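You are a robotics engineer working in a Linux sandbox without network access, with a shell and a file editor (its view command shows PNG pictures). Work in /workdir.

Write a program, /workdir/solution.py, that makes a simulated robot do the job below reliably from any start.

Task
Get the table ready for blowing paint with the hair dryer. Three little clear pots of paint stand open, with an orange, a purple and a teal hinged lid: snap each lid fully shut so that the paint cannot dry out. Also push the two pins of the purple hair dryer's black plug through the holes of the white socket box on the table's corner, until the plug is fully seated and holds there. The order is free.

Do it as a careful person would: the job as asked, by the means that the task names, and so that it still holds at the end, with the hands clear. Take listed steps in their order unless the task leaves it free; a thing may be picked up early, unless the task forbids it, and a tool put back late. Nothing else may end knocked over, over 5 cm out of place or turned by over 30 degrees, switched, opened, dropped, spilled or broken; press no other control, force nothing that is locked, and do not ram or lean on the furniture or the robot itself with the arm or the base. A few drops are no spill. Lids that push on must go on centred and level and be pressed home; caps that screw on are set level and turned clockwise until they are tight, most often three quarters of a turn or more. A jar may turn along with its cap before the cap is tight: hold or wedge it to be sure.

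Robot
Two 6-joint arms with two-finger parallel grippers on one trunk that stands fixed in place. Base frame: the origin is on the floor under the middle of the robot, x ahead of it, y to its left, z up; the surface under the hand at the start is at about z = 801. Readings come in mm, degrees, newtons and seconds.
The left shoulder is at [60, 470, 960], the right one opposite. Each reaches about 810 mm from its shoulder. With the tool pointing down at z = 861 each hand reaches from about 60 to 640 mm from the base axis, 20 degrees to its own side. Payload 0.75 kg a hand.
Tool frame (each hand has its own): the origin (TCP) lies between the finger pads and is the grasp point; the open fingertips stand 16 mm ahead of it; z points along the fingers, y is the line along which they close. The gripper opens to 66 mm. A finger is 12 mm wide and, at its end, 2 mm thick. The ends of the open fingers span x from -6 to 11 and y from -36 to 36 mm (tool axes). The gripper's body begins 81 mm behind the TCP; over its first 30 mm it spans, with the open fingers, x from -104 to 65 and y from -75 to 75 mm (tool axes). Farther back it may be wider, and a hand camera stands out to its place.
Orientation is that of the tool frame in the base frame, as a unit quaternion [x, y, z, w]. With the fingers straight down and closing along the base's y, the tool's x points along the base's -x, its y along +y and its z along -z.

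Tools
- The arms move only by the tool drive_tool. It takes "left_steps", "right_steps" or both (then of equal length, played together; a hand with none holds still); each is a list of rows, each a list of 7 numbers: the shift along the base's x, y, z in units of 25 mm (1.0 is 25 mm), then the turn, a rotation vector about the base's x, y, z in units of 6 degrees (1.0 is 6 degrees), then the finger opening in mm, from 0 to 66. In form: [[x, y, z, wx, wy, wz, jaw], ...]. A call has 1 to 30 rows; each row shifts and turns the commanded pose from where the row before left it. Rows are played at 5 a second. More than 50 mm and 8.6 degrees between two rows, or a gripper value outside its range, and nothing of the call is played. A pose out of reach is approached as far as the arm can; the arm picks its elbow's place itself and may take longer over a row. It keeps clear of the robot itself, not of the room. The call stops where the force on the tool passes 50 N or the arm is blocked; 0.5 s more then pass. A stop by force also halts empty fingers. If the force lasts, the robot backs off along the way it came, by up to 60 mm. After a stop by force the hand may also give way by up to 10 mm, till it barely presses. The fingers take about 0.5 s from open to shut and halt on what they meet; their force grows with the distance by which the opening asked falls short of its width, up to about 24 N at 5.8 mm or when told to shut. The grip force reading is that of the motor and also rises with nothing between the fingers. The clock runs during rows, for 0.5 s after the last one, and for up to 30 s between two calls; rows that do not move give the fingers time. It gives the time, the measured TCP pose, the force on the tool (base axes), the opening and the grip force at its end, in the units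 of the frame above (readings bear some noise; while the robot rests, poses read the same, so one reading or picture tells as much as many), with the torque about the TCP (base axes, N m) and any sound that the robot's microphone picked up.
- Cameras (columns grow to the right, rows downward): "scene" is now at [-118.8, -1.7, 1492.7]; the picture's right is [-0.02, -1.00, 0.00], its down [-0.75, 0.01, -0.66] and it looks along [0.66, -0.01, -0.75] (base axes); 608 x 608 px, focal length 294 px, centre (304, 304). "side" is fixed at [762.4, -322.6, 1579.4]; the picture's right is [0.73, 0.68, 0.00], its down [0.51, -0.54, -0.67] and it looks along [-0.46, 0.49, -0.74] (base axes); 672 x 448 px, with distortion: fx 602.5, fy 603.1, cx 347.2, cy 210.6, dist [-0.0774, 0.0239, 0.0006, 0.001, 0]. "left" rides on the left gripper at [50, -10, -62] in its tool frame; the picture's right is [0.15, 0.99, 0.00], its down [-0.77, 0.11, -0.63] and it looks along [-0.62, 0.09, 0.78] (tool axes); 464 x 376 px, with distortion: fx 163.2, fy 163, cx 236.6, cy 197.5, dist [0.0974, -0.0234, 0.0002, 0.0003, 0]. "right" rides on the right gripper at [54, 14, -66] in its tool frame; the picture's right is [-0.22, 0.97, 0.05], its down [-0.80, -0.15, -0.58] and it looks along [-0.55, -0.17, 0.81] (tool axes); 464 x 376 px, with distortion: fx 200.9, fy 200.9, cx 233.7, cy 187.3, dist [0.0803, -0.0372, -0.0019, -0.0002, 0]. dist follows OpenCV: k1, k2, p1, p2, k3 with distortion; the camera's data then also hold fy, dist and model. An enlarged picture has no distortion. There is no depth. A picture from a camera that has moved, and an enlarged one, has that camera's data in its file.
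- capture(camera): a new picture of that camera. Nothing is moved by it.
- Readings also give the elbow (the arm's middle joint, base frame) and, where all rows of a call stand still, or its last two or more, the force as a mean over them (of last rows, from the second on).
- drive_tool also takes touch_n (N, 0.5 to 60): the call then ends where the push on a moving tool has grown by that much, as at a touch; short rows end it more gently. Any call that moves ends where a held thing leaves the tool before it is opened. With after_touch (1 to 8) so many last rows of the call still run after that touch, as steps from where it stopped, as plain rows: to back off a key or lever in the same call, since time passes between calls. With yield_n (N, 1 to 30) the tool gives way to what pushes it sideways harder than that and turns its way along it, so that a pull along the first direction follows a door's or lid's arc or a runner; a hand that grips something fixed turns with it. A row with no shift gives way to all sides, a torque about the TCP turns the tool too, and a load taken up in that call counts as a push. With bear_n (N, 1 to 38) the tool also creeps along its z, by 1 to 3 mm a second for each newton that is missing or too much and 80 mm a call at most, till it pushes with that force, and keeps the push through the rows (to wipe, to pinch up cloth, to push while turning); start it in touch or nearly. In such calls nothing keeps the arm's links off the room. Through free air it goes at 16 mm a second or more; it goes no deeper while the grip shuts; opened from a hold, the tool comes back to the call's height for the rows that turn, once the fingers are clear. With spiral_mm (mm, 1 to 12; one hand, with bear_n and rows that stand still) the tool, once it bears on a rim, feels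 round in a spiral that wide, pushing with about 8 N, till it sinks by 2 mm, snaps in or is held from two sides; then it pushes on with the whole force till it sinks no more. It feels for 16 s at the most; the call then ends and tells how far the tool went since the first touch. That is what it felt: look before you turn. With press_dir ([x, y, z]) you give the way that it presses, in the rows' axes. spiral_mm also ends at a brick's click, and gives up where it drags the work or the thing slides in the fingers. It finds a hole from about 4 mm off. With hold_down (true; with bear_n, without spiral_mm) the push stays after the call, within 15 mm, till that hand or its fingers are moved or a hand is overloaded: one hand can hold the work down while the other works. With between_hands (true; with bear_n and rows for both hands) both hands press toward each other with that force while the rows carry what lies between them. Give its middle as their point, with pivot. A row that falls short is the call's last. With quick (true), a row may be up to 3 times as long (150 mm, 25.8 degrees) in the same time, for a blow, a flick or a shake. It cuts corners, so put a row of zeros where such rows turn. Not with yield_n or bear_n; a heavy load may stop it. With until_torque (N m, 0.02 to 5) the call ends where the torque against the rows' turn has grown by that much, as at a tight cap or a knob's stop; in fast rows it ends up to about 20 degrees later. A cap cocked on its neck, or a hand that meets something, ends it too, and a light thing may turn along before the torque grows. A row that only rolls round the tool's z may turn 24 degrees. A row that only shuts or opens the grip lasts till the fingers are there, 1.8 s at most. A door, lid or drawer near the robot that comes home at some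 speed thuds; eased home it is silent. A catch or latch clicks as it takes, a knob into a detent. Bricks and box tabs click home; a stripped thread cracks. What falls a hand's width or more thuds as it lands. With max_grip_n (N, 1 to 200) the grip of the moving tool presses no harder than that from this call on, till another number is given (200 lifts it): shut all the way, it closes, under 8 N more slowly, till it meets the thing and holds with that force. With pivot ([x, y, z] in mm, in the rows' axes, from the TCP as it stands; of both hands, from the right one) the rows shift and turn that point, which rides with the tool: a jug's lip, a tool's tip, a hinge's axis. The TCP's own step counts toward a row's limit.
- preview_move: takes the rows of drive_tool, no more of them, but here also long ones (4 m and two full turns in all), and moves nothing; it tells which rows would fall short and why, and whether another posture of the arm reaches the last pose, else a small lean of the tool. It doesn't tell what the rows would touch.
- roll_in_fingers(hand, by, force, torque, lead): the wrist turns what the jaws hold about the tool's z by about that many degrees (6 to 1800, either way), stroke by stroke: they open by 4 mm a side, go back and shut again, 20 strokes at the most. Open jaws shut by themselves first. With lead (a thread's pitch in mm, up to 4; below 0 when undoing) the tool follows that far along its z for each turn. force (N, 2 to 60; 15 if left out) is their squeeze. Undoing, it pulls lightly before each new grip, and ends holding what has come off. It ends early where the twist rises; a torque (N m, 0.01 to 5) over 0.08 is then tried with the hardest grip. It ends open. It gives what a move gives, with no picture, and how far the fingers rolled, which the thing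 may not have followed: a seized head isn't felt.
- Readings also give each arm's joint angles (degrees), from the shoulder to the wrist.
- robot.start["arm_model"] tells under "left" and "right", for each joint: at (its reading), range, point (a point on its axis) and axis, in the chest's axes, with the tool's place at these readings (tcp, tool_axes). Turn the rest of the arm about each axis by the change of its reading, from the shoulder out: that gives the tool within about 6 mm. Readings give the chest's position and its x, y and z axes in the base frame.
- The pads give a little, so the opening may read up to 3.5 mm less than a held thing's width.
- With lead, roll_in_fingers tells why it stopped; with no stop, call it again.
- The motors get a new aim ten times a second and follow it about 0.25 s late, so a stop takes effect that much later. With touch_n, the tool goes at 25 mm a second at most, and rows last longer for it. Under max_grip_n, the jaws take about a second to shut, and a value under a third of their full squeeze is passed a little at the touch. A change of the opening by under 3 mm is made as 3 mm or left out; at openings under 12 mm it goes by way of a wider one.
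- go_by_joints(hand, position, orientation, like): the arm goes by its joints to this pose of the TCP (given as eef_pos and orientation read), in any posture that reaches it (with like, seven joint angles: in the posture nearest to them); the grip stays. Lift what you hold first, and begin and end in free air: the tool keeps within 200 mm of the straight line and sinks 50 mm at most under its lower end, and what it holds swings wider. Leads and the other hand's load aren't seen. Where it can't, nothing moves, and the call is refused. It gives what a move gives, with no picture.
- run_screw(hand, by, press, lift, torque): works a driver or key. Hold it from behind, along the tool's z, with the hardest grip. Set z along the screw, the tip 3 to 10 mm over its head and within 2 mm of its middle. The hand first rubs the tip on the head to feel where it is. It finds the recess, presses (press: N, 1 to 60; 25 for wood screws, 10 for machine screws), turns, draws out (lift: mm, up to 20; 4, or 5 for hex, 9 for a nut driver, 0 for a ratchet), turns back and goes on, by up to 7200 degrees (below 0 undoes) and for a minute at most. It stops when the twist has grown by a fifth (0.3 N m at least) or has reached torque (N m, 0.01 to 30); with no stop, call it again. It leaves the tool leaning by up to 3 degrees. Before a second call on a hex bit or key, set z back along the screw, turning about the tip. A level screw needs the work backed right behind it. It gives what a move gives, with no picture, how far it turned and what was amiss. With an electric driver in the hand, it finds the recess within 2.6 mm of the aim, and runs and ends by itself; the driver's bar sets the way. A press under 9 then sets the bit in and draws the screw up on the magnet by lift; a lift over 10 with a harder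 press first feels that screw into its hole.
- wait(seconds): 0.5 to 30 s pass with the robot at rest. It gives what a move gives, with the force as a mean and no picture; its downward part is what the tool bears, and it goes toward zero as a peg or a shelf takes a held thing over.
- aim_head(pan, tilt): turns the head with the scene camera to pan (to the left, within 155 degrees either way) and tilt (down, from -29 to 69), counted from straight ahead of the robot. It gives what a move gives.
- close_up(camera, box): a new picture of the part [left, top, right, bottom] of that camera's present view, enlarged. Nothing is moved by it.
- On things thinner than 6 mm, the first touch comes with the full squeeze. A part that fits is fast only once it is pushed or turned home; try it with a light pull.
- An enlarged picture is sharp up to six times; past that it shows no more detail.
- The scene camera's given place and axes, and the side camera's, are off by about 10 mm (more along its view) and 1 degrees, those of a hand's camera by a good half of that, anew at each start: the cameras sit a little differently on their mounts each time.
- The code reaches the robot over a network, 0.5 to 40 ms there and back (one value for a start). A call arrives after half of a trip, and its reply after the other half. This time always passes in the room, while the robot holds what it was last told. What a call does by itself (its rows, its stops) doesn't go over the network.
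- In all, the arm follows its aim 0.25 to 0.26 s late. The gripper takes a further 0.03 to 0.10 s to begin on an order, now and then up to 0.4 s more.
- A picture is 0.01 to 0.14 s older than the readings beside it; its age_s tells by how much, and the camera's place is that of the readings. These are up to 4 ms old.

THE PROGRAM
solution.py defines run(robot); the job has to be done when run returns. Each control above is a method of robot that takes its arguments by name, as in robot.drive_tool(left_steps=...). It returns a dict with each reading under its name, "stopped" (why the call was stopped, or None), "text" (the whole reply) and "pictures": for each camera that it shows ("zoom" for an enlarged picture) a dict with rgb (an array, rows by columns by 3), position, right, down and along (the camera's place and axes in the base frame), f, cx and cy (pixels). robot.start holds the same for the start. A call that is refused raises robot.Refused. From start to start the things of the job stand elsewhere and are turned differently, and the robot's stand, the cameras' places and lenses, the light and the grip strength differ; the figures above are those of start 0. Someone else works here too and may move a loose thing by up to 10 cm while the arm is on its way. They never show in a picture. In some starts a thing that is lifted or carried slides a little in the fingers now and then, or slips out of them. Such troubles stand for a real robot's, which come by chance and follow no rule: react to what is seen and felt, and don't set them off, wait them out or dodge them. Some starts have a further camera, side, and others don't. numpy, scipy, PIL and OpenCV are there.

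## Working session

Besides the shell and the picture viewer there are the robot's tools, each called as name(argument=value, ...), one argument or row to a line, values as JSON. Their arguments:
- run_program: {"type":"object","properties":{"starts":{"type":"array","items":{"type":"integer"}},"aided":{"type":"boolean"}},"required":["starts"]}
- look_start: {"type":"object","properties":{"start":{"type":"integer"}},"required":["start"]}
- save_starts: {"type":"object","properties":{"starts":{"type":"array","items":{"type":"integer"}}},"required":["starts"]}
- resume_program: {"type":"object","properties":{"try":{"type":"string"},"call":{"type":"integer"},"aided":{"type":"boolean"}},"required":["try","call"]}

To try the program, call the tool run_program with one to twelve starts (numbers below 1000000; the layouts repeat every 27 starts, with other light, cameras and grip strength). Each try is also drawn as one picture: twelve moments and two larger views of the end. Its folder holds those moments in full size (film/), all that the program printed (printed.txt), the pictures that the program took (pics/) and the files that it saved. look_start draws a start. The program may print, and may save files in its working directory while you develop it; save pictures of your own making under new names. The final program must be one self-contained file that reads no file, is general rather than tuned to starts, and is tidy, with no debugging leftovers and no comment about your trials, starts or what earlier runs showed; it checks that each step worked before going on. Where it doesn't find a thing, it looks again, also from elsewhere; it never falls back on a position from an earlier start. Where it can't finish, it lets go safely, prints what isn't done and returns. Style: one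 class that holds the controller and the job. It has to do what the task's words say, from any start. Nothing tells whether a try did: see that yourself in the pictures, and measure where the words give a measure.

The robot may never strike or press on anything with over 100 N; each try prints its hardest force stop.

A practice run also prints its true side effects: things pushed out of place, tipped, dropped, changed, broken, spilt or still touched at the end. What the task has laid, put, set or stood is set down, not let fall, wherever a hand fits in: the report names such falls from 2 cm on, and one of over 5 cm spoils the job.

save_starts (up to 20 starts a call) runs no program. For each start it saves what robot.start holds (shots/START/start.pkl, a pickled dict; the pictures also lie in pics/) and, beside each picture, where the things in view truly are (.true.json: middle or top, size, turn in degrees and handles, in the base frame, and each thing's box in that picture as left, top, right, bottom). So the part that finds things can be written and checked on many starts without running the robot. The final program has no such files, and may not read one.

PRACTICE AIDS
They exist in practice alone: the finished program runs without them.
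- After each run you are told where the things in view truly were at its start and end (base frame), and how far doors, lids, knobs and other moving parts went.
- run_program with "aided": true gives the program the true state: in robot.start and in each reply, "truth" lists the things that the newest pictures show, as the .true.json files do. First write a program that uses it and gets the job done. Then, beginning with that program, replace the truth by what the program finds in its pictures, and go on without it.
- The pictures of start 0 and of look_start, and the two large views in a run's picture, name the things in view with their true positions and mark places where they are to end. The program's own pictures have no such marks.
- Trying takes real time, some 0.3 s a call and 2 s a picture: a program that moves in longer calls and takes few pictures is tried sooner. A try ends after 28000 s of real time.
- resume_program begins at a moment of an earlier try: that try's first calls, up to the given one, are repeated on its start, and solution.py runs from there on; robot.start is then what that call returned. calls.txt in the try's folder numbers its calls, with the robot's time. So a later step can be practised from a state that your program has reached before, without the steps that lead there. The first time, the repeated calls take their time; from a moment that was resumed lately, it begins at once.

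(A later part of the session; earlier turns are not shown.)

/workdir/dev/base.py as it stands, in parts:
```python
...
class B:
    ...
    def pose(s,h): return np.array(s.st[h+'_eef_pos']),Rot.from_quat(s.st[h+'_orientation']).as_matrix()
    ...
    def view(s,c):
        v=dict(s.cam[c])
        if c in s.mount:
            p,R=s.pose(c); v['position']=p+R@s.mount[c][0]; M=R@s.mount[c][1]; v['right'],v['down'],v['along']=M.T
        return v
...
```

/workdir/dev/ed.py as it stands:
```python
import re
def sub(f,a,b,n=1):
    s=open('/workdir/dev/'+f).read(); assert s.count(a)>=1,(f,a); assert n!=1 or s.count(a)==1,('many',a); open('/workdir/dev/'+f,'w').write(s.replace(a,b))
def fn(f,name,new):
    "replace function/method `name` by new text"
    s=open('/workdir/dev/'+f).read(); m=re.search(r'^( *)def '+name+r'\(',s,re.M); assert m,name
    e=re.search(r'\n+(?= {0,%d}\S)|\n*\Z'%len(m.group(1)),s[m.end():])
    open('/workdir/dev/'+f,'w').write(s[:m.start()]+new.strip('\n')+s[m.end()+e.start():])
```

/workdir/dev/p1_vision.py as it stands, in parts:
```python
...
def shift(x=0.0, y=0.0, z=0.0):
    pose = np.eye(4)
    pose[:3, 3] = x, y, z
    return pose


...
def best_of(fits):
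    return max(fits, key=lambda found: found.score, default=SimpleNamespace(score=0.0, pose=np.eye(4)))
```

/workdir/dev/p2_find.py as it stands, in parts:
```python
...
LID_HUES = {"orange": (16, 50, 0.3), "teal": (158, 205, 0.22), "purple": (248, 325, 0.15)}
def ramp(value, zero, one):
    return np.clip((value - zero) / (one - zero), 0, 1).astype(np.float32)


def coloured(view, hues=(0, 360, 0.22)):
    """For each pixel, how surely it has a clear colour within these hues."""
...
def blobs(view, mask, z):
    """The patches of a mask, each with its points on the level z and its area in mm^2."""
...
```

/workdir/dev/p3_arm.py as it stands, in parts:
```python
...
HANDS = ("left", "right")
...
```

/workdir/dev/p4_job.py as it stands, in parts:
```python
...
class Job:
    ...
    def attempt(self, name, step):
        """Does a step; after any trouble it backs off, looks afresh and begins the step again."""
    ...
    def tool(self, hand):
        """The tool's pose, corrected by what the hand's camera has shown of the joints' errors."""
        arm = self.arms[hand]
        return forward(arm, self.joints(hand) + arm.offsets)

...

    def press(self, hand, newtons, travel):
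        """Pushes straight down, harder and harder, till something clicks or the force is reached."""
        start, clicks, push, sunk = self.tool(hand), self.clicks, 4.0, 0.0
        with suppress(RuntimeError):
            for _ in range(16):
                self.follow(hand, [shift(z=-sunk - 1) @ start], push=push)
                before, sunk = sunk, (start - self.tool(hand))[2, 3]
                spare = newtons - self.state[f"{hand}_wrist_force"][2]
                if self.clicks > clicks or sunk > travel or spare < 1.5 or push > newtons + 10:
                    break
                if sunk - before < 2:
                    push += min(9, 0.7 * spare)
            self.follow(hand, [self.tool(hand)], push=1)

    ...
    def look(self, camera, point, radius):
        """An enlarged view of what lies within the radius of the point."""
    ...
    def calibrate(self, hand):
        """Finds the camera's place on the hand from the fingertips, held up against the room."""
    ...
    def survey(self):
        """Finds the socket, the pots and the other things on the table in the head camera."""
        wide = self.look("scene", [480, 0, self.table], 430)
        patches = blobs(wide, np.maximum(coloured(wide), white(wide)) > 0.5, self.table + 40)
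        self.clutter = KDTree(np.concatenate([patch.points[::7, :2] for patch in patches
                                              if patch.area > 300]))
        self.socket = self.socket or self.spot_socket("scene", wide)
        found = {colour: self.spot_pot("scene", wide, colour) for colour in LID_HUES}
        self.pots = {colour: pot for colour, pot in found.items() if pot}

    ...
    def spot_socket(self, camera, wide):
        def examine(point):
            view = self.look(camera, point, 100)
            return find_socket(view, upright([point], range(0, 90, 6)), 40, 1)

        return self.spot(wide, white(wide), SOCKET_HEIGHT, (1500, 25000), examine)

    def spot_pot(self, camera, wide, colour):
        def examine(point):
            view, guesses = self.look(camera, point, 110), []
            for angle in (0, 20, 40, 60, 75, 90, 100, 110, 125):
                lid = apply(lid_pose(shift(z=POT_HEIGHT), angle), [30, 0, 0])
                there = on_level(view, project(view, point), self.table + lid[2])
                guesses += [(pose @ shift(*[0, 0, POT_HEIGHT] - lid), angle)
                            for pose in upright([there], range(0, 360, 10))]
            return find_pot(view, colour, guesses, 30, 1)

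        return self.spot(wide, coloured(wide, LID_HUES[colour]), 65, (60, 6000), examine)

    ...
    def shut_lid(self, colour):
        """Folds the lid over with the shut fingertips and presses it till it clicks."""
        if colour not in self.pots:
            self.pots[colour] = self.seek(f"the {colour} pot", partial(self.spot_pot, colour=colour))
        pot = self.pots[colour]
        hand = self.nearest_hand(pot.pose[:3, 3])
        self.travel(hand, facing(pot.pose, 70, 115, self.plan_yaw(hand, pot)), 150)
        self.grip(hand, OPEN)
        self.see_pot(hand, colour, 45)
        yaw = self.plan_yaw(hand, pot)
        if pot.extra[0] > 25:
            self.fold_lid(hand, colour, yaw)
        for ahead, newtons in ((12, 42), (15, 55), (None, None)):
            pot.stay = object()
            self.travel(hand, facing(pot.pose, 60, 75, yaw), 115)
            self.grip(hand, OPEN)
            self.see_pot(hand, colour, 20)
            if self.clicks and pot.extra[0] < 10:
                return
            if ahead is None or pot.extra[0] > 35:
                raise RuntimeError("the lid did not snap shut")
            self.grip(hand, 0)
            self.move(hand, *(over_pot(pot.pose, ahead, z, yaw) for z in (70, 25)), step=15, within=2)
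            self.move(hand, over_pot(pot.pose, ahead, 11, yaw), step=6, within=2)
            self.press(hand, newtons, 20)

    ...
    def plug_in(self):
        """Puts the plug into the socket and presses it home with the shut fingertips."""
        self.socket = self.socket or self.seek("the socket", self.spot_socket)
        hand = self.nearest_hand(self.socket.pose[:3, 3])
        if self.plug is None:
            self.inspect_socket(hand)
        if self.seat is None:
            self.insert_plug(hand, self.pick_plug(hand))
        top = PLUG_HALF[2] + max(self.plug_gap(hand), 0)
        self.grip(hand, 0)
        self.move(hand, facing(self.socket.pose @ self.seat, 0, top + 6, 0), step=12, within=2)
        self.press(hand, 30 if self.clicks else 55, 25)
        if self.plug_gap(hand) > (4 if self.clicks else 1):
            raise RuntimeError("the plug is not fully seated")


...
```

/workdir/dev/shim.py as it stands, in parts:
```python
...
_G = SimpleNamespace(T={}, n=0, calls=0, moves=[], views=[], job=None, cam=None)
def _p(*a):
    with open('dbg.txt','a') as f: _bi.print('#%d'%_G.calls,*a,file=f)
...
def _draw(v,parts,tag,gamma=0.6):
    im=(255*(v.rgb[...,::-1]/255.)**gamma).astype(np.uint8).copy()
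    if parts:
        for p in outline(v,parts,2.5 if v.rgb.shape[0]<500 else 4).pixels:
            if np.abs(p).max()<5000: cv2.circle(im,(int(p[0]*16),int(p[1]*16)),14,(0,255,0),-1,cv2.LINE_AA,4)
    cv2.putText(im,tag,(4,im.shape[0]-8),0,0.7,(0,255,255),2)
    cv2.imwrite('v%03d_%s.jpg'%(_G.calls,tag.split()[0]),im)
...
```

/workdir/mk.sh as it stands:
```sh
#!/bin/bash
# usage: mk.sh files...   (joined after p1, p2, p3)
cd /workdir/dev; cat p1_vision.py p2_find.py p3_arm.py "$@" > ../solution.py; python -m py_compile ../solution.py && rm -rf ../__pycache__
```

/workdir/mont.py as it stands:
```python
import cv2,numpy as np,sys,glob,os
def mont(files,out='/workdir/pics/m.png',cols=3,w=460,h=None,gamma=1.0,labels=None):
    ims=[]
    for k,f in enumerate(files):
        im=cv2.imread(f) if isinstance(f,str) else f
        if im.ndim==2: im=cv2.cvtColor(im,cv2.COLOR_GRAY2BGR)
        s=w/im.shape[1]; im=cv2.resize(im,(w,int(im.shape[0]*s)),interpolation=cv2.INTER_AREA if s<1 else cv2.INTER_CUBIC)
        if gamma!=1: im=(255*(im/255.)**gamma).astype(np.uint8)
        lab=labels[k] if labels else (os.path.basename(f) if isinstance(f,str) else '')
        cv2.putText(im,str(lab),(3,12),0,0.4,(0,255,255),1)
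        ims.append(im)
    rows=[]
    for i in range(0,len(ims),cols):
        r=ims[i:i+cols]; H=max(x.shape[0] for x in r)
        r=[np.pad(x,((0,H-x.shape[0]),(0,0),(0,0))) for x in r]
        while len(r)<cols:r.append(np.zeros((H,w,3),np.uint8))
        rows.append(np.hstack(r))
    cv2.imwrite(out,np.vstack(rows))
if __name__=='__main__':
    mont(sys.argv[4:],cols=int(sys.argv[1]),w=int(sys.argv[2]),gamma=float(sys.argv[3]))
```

```bash
cd /workdir && grep socket runs/015_start8/dbg.txt | head -8 | cut -c1-160; grep -E "press|purple|!!|orange left" runs/015_start7/dbg.txt | cut -c1-150 | sed -n 10,50p; grep -h gap runs/015*/dbg.txt | tr '\n' ' '; grep -h "socket scene" runs/015*/dbg.txt | awk '{print $1,$4}' | tr '\n' ' '
```

```text
#6 socket scene 0.12 [431.  -27.5 834. ] yaw 3.9 tilt 0.5 [] ERR [ 44.  256.5  -2. ] [  0.1  -0.6 -84.1] 0 0.6s
#89 socket scene 0.12 [432.1 -27.4 832.9] yaw 4.2 tilt 0.5 [] ERR [ 45.1 256.6  -3.1] [ -0.2  -0.5 -83.8] 0 0.6s
#91 socket side 0.20 [402.4 -24.7 877.2] yaw 69.2 tilt 0.8 [] ERR [ 15.4 259.3  41.2] [ -0.6   0.5 -18.8] 0 0.5s
#92 socket side 0.31 [349.1 267.6 881.7] yaw 86.2 tilt 4.0 [] ERR [-37.9 551.6  45.7] [ 2.3  3.2 -1.8] 0 1.6s
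#97 socket left 0.08 [396.7 254.1 929.8] yaw 88.0 tilt 6.3 [] ERR [  9.7 538.1  93.8] [2.6 5.7 0.2] 0 0.5s
#97 >> Trouble in seating the plug: the socket is not seen where it was.
#108 socket left 0.11 [309.9 302.1 860.7] yaw 87.6 tilt 13.6 [] ERR [-77.1 586.1  24.7] [ 1.2 13.6 -0.3] 0 0.5s
#108 >> Trouble in seating the plug: the socket is not seen where it was.
#34    press push 1 miss [ 0.6 -0.7  0.2] F [ 14.2 -10.5  12. ] lean 1  
#40 orange left 0.82 [515.  121.6 860.1] yaw -44.4 tilt 1.9 [98.9] ERR [14.8 11.2 12.1] [-0.6 -1.8 -0.2] 100.0 0.9s
#42 orange left 0.83 [513.  124.2 857.5] yaw -43.7 tilt 1.2 [99.8] ERR [12.8 13.8  9.5] [ 0.2 -1.1  0.5] 100.0 0.5s
#50 orange left 0.75 [510.8 123.9 859. ] yaw -42.2 tilt 1.1 [8.7] ERR [10.7 13.5 11. ] [0.9 0.5 2. ] 8.8 0.9s
#59    press push 4.0 miss [-1.   0.7 -2.6] F [ 7.  -4.   5.7] lean 4  
#60    press push 4.0 miss [-0.8  0.3 -2.2] F [ 5.3 -4.   5.8] lean 4  
#61    press push 4.0 miss [-0.6  0.2 -1.6] F [ 7.4 -5.1  5.9] lean 4  
#62    press push 4.0 miss [ 0.1 -0.3 -1.6] F [ 14.  -10.7  12.3] lean 4  
#63    press push 4.0 miss [ 0.5 -0.9  1. ] F [ 20.6 -16.1   9.5] lean 4  
#64    press push 13.0 miss [-1.9 -0.4  0.8] F [10.7 -8.9 13.7] lean 4  
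#65    press push 22.0 miss [-2.5 -0.1 -0.1] F [-7.2  5.8 22.6] lean 4  
#66    press push 31.0 miss [-2.5  0.4  0.5] F [ 0.   0.5 33.5] lean 4  
#67    !! drive_tool None ['heard: click']
#67    press push 36.95 miss [-2.3  1.   0.1] F [-11.2   8.1  39.5] lean 4  
#68    press push 1 miss [ 0.2 -1.   0.4] F [ 21.7 -18.   11.8] lean 4  
#72 orange left 0.82 [508.2 134.  858.2] yaw -44.4 tilt 2.0 [1.1] ERR [12.2 12.8 10.2] [0.2 2.  0.2] -0.0 0.5s
#75 purple left 0.76 [623.2 192.1 860.5] yaw 23.0 tilt 0.8 [110.7] ERR [11.4 16.2 12.5] [-0.4  0.7  1.3] 108.6 1.0s
#78 purple left 0.86 [623.4 191.6 862. ] yaw 22.8 tilt 1.0 [108.8] ERR [11.6 15.7 14. ] [ 0.2 -1.   1.1] 108.6 0.4s
#87 purple left 0.83 [623.5 191.8 858.5] yaw 23.6 tilt 1.7 [12.3] ERR [11.7 16.  10.5] [0.3 1.6 1.9] 11.5 0.4s
#97    press push 4.0 miss [-1.5  0.3 -7.4] F [ 4.2 -0.9 10.4] lean 17  
#98    press push 4.0 miss [ 0.7 -1.5  0.5] F [ 5.2 -2.2 13.8] lean 18  
#99    press push 13.0 miss [ 0.5 -0.6  0.8] F [-21.6   9.5  16.6] lean 18  
#100    press push 22.0 miss [-0.9  0.2  0.9] F [-23.7  11.1  24.9] lean 17  
#101    press push 31.0 miss [-1.4  0.6  0.7] F [-8.4  3.6 36.7] lean 17  
#102    press push 34.71 miss [-2.2  1.   0.7] F [-18.4   8.4  38.2] lean 16  
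#103    !! drive_tool stopped in row 2 (left hand): the force on the tool passed its limit at 50 N (the readings are from after the stop); the command
#107 purple left 0.80 [622.1 190.1 858.9] yaw 25.1 tilt 2.1 [5.4] ERR [12.7 15.4 10.9] [-1.   1.8  1.6] 3.9 0.5s
#114    press push 4.0 miss [-3.9  2.  -4.2] F [11.  -5.5  7.9] lean 18  
#115    press push 4.0 miss [-3.3  1.8  0.5] F [ 24.3 -11.9  14.6] lean 18  
#116    press push 13.0 miss [-3.5  2.3  0.8] F [-0.6  0.4 19.6] lean 18  
#117    press push 22.0 miss [-3.9  2.7  0.7] F [-20.    8.9  24.1] lean 17  
#118    press push 31.0 miss [-5.6  3.9  0.7] F [-33.   15.2  31.8] lean 16  
#119    !! drive_tool stopped in row 2 (left hand): the force on the tool passed its limit at 50 N (the readings are from after the stop); the command
#120    !! drive_tool None ['heard: click']
#123 purple left 0.79 [618.7 191.7 861.6] yaw 24.9 tilt 1.9 [1.1] ERR [12.4 15.7 13.6] [-0.7  1.8  0.7] -0.0 0.5s
#123 >> Done: shutting the purple lid.
#172    press push 4.0 miss [ 0.4  0.  -1.1] F [0.4 0.4 5.7] lean 0  
#173    press push 4.0 miss [ 0.6  0.2 -1.3] F [1.  2.4 6.3] lean 0  
#174    press push 4.0 miss [0.3 0.2 0. ] F [ 1.3  2.  11.2] lean 0  
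#175    !! drive_tool None ['heard: snap']
#175    press push 13.0 miss [ 0.3 -0.8 -1.2] F [ 3.4  2.4 19.7] lean 0  
#148    gap -3.3 #161    gap -4.0 #136    gap -0.9 #147    gap -4.8 #139    gap 0.2 #151    gap -3.9 #146    gap 3.5 #159    gap -4.1 #146    gap -3.8 #158    gap -4.2 #169    gap -1.7 #180    gap -4.0 #129    gap 0.2 #141    gap -3.9 #6 0.07 #7 0.60 #109 0.61 #6 0.10 #85 0.09 #94 0.59 #6 0.13 #7 0.59 #100 0.58 #6 0.10 #7 0.61 #103 0.63 #6 0.59 #99 0.59 #6 0.09 #7 0.77 #131 0.77 #6 0.12 #89 0.12 #6 0.09 #7 0.77 #90 0.77 
```

```bash
cd /workdir && python mont.py 4 350 1 $(ls runs/015_start8/v*_socket.jpg | head -3) $(ls runs/015_start8/pics/*.png | sed -n 7p); ls runs/015_start8/pics | head -20 | tr '\n' ' '
```

```text
000_left.json 000_left.png 000_right.json 000_right.png 000_scene.json 000_scene.png 000_side.json 000_side.png 002_zoom.json 002_zoom.png 005_zoom.json 005_zoom.png 006_zoom.json 006_zoom.png 007_zoom.json 007_zoom.png 008_zoom.json 008_zoom.png 009_zoom.json 009_zoom.png 
```

View /workdir/pics/m.png

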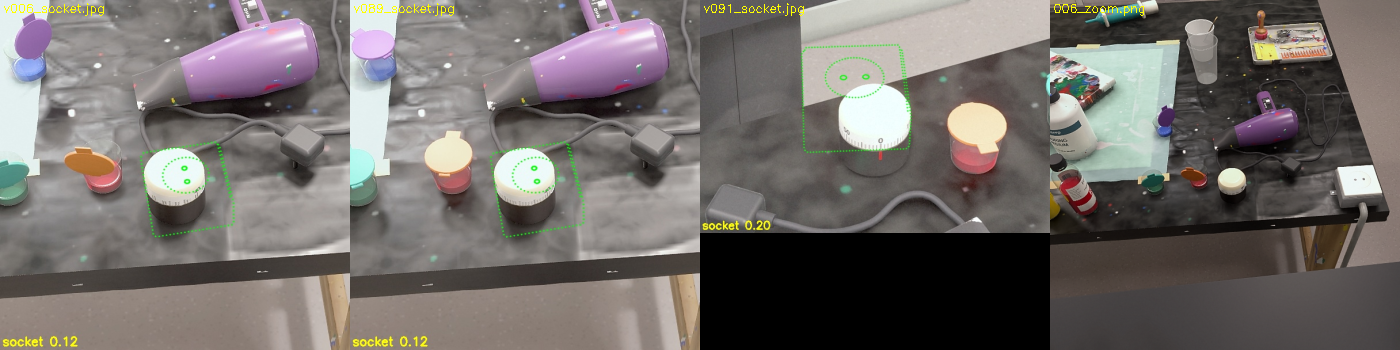

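```bash
cd /workdir/dev && cat > /tmp/e.py <<'E'
import sys; sys.path.insert(0,'/workdir/dev')
from ed import *
fn('p2_find.py','white','''
def white(view, dimmest=0.6):
    _, saturation, value = cv2.split(view.hsv)
    return ramp(saturation, 0.3, 0.2) * ramp(value / np.percentile(value, 99.5), dimmest - 0.25, dimmest)
''')
f='p4_job.py'
fn(f,'spot','''
    def spot(self, wide, masks, height, areas, examine):
        """Examines the patches of a fitting size within the arms' reach and returns the best find."""
        middle, tried, fits = np.array([450, 0, self.table]), [], []
        points = [patch.middle for mask in masks
                  for patch in blobs(wide, mask > 0.5, self.table + height)
                  if areas[0] < patch.area < areas[1]
                  and (abs(patch.middle - middle) < [320, 520, 200]).all()]
        for point in sorted(points, key=lambda point: norm(point - middle)):
            if all(norm(point - other) > 15 for other in tried):
                tried.append(point)
                fits.append(examine(point))
                if fits[-1].score > 0.58 or len(fits) == 12:
                    break
        return best_of(fits) if best_of(fits).score > 0.4 else None
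''')
sub(f,'''        return self.spot(wide, white(wide), SOCKET''','''        masks = [white(wide, dimmest) for dimmest in (0.95, 0.8, 0.6)]
        return self.spot(wide, masks, SOCKET''')
sub(f,'''        return self.spot(wide, coloured(wide, LID_HUES[colour]), 65''','''        low, high, palest = LID_HUES[colour]
        masks = [coloured(wide, (low, high, factor * palest)) for factor in (2, 1)]
        return self.spot(wide, masks, 65''')
sub(f,'''        self.socket = self.socket or self.spot_socket("scene", wide)
''','''        if not hasattr(self.socket, "stay"):
            self.socket = self.spot_socket("scene", wide)
''')
fn(f,'press','''
    def press(self, hand, newtons, travel):
        """Feels its way down, then pushes harder and harder, up to a click or the given force."""
        start, clicks, sunk = self.tool(hand), self.clicks, 0.0
        with suppress(RuntimeError):
            pushes = [4, 13, 22, 30, newtons]
            while pushes and self.clicks == clicks and sunk < travel:
                self.follow(hand, [shift(z=-sunk - 1) @ start], push=pushes[0])
                before, sunk = sunk, (start - self.tool(hand))[2, 3]
                if sunk - before < 2:
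                    del pushes[0]
            self.follow(hand, [self.tool(hand)], push=1)
''')
sub(f,'((12, 42), (15, 55), (None, None))','((12, 40), (14, 50), (14, 60), (None, None))')
sub(f,'30 if self.clicks else 55, 25','30 if self.clicks else 45, 25')
sub(f,'(4 if self.clicks else 1)','(2 if self.clicks else -2)')
E
python /tmp/e.py; cat > x3.py <<'E'
def _main(j):
    for hand in HANDS: j.calibrate(hand)
    j.survey()
    fo=j.follow
    def follow(hand,tools,step=30.,push=0.):
        r=fo(hand,tools,step,push)
        if push>4 or push==1:
            v=j.look('side',j.pots[c].pose[:3,3]+[0,0,-10],60); _draw(v,None,'press',0.8)
            _p(_G.T[c+' pot lid']['now'],_G.T[c+' pot lid']['pivot'],_G.T[c+'-lidded pot'])
        return r
    j.follow=follow
    for c in ('orange','purple'): j.attempt(c,partial(j.shut_lid,c))
E
cd ..; ./mk.sh p4_job.py shim.py x3.py
```

```text
(no output)
```

run_program(
  starts=[7],
  aided=true,
)

```text
start 7: the program ran to its end; ended at 140 s after 121 calls; force stops 2, the hardest at 50 N; side effects: none; picture: runs/016_start7/film.png
truly, at the start (base frame, mm): orange pot lid middle [477.0, 133.0, 877.0], turned to 100.0 degrees (shut 0.0, open 130.0); purple pot lid middle [578.0, 163.0, 876.0], turned to 108.6 degrees (shut 0.0, open 130.0); teal pot lid middle [450.0, 192.0, 877.0], turned to 100.0 degrees (shut 0.0, open 130.0); hair dryer plug middle [455.0, -187.0, 829.0], turned -123.0 degrees; table socket middle [350.0, -244.0, 842.0], turned 89.0 degrees; timer dial middle [357.0, 24.0, 856.0], turned to 0.0 degrees (shut 0.0, open 355.0); bottle cap middle [422.0, 398.0, 956.0], turned 139.0 degrees; kitchen timer middle [357.0, 24.0, 825.0], turned 58.0 degrees; teal-lidded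 pot middle [479.0, 208.0, 828.0], turned 120.0 degrees; red paint bottle middle [422.0, 398.0, 884.0], turned 139.0 degrees; hair dryer middle [609.0, -17.0, 831.0], turned 97.0 degrees; orange-lidded pot middle [500.0, 110.0, 828.0], turned 46.0 degrees; hair dryer cord middle [544.0, -178.0, 812.0]; hair dryer switch middle [633.0, -68.0, 856.0], slid to -0.0 (shut 0.0, open 16.0); purple-lidded pot middle [612.0, 176.0, 828.0], turned 112.0 degrees; bottle cap middle [355.0, 552.0, 956.0], turned 128.0 degrees
truly, at the end (base frame, mm): orange pot lid middle [493.0, 115.0, 850.0], turned to -0.0 degrees (shut 0.0, open 130.0); purple pot lid middle [605.0, 181.0, 850.0], turned to -0.0 degrees (shut 0.0, open 130.0); teal pot lid middle [450.0, 192.0, 877.0], turned to 100.0 degrees (shut 0.0, open 130.0); hair dryer plug middle [455.0, -187.0, 829.0], turned -123.0 degrees; table socket middle [350.0, -244.0, 842.0], turned 89.0 degrees; purple-lidded pot middle [604.0, 180.0, 828.0], turned 111.0 degrees; orange-lidded pot middle [492.0, 116.0, 828.0], turned 45.0 degrees; teal-lidded pot middle [479.0, 208.0, 828.0], turned 120.0 degrees; hair dryer middle [609.0, -17.0, 831.0], turned 97.0 degrees; timer dial middle [357.0, 24.0, 856.0], turned to 0.0 degrees (shut 0.0, open 355.0); bottle cap middle [422.0, 398.0, 956.0], turned 139.0 degrees; hair dryer switch middle [633.0, -68.0, 856.0], slid to -0.0 (shut 0.0, open 16.0); kitchen timer middle [357.0, 24.0, 825.0], turned 58.0 degrees; red paint bottle middle [422.0, 398.0, 884.0], turned 139.0 degrees; tall clear cup middle [855.0, 101.0, 861.0], turned 138.0 degrees; hair dryer cord middle [544.0, -178.0, 812.0]
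truly, parts that move: orange pot lid turns from 0 (shut) to 130 (open) degrees: 100 at the start, -0 to 100 on the way, -0 at the end; purple pot lid turns from 0 (shut) to 130 (open) degrees: 108.6 at the start, -0 to 108.6 on the way, -0 at the end; teal pot lid turns from 0 (shut) to 130 (open) degrees: 100 at the start, 100 to 100 on the way, 100 at the end; timer dial turns from 0 (shut) to 355 (open) degrees: 0 at the start, 0 to 0 on the way, 0 at the end; hair dryer switch slides from 0 (shut) to 16 (open) mm: -0 at the start, -0 to -0 on the way, -0 at the end
```

```bash
cd /workdir && grep -vE "push (0.0|4) " runs/016_start7/dbg.txt | sed "s/'name.*pot', //; s/'size.*'yaw/'yaw/" | cut -c1-150 | tail -n +10; python mont.py 5 280 1 $(ls runs/016_start7/v*_press.jpg | head -10)
```

```text
#23 orange left 0.77 [507.4 123.2 853. ] yaw -44.0 tilt 2.6 [7.7] ERR [ 7.3 12.8  5. ] [0.5 2.6 0.2] 7.1 0.5s
#34    follow push 13 miss [-1.  -0.   0.2] F [ 18.5 -14.5  21.8] lean 4  
#35 3.2 [481.0, 128.0, 849.0] {'centre': [501.0, 109.0, 828.0], 'yaw': 46.0, 'tilt': 1, 'foot_top_z': [807.0, 849.0]}
#36    follow push 22 miss [-0.6  0.8  1. ] F [ 8.5 -7.2 27.4] lean 3  
#37 3.1 [481.0, 128.0, 849.0] {'centre': [501.0, 110.0, 828.0], 'yaw': 46.0, 'tilt': 1, 'foot_top_z': [807.0, 848.0]}
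#38    follow push 30 miss [-0.7  0.9  0.8] F [ 6.1 -4.6 34.7] lean 3  
#39 3.0 [481.0, 128.0, 849.0] {'centre': [501.0, 110.0, 828.0], 'yaw': 46.0, 'tilt': 1, 'foot_top_z': [807.0, 848.0]}
#40    follow push 40 miss [-0.9  1.   0.7] F [-2.7  3.  40.7] lean 3  
#41 2.7 [481.0, 128.0, 849.0] {'centre': [501.0, 110.0, 828.0], 'yaw': 46.0, 'tilt': 1, 'foot_top_z': [807.0, 848.0]}
#42    follow push 1 miss [-0.  -0.5  1. ] F [ 15.7 -12.2  12.5] lean 4  
#43 3.6 [481.0, 128.0, 849.0] {'centre': [501.0, 110.0, 828.0], 'yaw': 46.0, 'tilt': 1, 'foot_top_z': [807.0, 849.0]}
#47 orange left 0.75 [509.3 122.8 856.3] yaw -43.5 tilt 2.3 [4.] ERR [ 9.1 12.4  8.3] [0.  2.3 0.7] 3.9 0.5s
#59    follow push 13 miss [-1.2 -1.6  0.7] F [10.9 -8.4 15. ] lean 4  
#60 2.6 [475.0, 133.0, 849.0] {'centre': [494.0, 114.0, 828.0], 'yaw': 45.0, 'tilt': 1, 'foot_top_z': [807.0, 848.0]}
#61    follow push 22 miss [-1.6 -1.5 -0.8] F [ 8.7 -8.9 25.4] lean 4  
#62 0.8 [474.0, 134.0, 849.0] {'centre': [493.0, 115.0, 828.0], 'yaw': 45.0, 'tilt': 1, 'foot_top_z': [807.0, 848.0]}
#63    !! drive_tool None ['heard: click']
#63    follow push 30 miss [-1.7 -0.9  0.2] F [12.2 -9.7 34. ] lean 4  
#64 -0.0 [474.0, 134.0, 849.0] {'centre': [493.0, 116.0, 828.0], 'yaw': 45.0, 'tilt': 1, 'foot_top_z': [807.0, 848.0]}
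#65    follow push 1 miss [-0.2 -0.4  0.3] F [ 23.9 -16.4  12.8] lean 5  
#66 -0.0 [474.0, 134.0, 849.0] {'centre': [493.0, 116.0, 828.0], 'yaw': 45.0, 'tilt': 1, 'foot_top_z': [807.0, 849.0]}
#70 orange left 0.76 [503.6 129.  857.8] yaw -44.2 tilt 1.9 [0.5] ERR [11.6 12.7  9.8] [0.6 1.8 0.4] -0.0 0.4s
#70 >> Done: orange.
#73 purple left 0.80 [626.7 192.4 861.2] yaw 23.2 tilt 0.9 [111.1] ERR [14.9 16.5 13.2] [-0.7  0.6  1.5] 108.6 1.0s
#75 purple left 0.85 [627.  191.2 864.7] yaw 22.0 tilt 1.6 [108.8] ERR [15.2 15.3 16.7] [ 0.2 -1.6  0.3] 108.6 0.5s
#82 purple left 0.81 [625.5 192.1 859.3] yaw 22.1 tilt 1.3 [11.2] ERR [12.5 15.8 11.3] [0.1 1.3 1.7] 10.4 0.5s
#91    follow push 13 miss [-1.9 -0.2  0.5] F [ 23.7 -11.5  21.9] lean 18  
#92 3.4 [587.0, 167.0, 849.0] {'centre': [613.0, 176.0, 828.0], 'yaw': 111.0, 'tilt': 1, 'foot_top_z': [807.0, 848.0]}
#93    follow push 22 miss [-3.   0.6  0.7] F [ 1.7 -1.1 25.5] lean 17  
#94 3.1 [586.0, 167.0, 849.0] {'centre': [612.0, 177.0, 828.0], 'yaw': 111.0, 'tilt': 1, 'foot_top_z': [807.0, 848.0]}
#95    follow push 30 miss [-4.1  1.6  0.6] F [-13.8   4.9  32.9] lean 17  
#96 2.8 [585.0, 168.0, 848.0] {'centre': [611.0, 177.0, 828.0], 'yaw': 111.0, 'tilt': 1, 'foot_top_z': [807.0, 848.0]}
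#97    !! drive_tool stopped in row 2 (left hand): the force on the tool passed its limit at 50 N (the readings are from after the stop); the commande
#100 purple left 0.82 [622.7 194.3 860.9] yaw 22.5 tilt 1.4 [5.1] ERR [14.8 15.7 12.9] [-0.5  1.3  1.4] 3.9 0.5s
#109    follow push 13 miss [-0.2  0.2  0.1] F [-20.7  10.1  14.1] lean 17  
#110 3.3 [584.0, 168.0, 849.0] {'centre': [609.0, 178.0, 828.0], 'yaw': 111.0, 'tilt': 1, 'foot_top_z': [807.0, 848.0]}
#111    follow push 22 miss [-0.5  0.5  0.5] F [ 29.9 -13.4  31.5] lean 17  
#112 2.9 [584.0, 169.0, 849.0] {'centre': [609.0, 178.0, 828.0], 'yaw': 111.0, 'tilt': 0, 'foot_top_z': [807.0, 848.0]}
#113    follow push 30 miss [-2.4  1.3  1.1] F [-12.7   5.2  31.2] lean 16  
#114 2.9 [582.0, 170.0, 849.0] {'centre': [607.0, 179.0, 828.0], 'yaw': 111.0, 'tilt': 1, 'foot_top_z': [807.0, 848.0]}
#115    !! drive_tool stopped in row 3 (left hand): the force on the tool passed its limit at 50 N (the readings are from after the stop); the command
#116    !! drive_tool None ['heard: click']
#121 purple left 0.81 [619.4 195.5 863.5] yaw 21.9 tilt 1.3 [1.] ERR [15.5 15.9 15.5] [-0.8  1.   0.7] -0.0 0.4s
#121 >> Done: purple.
```

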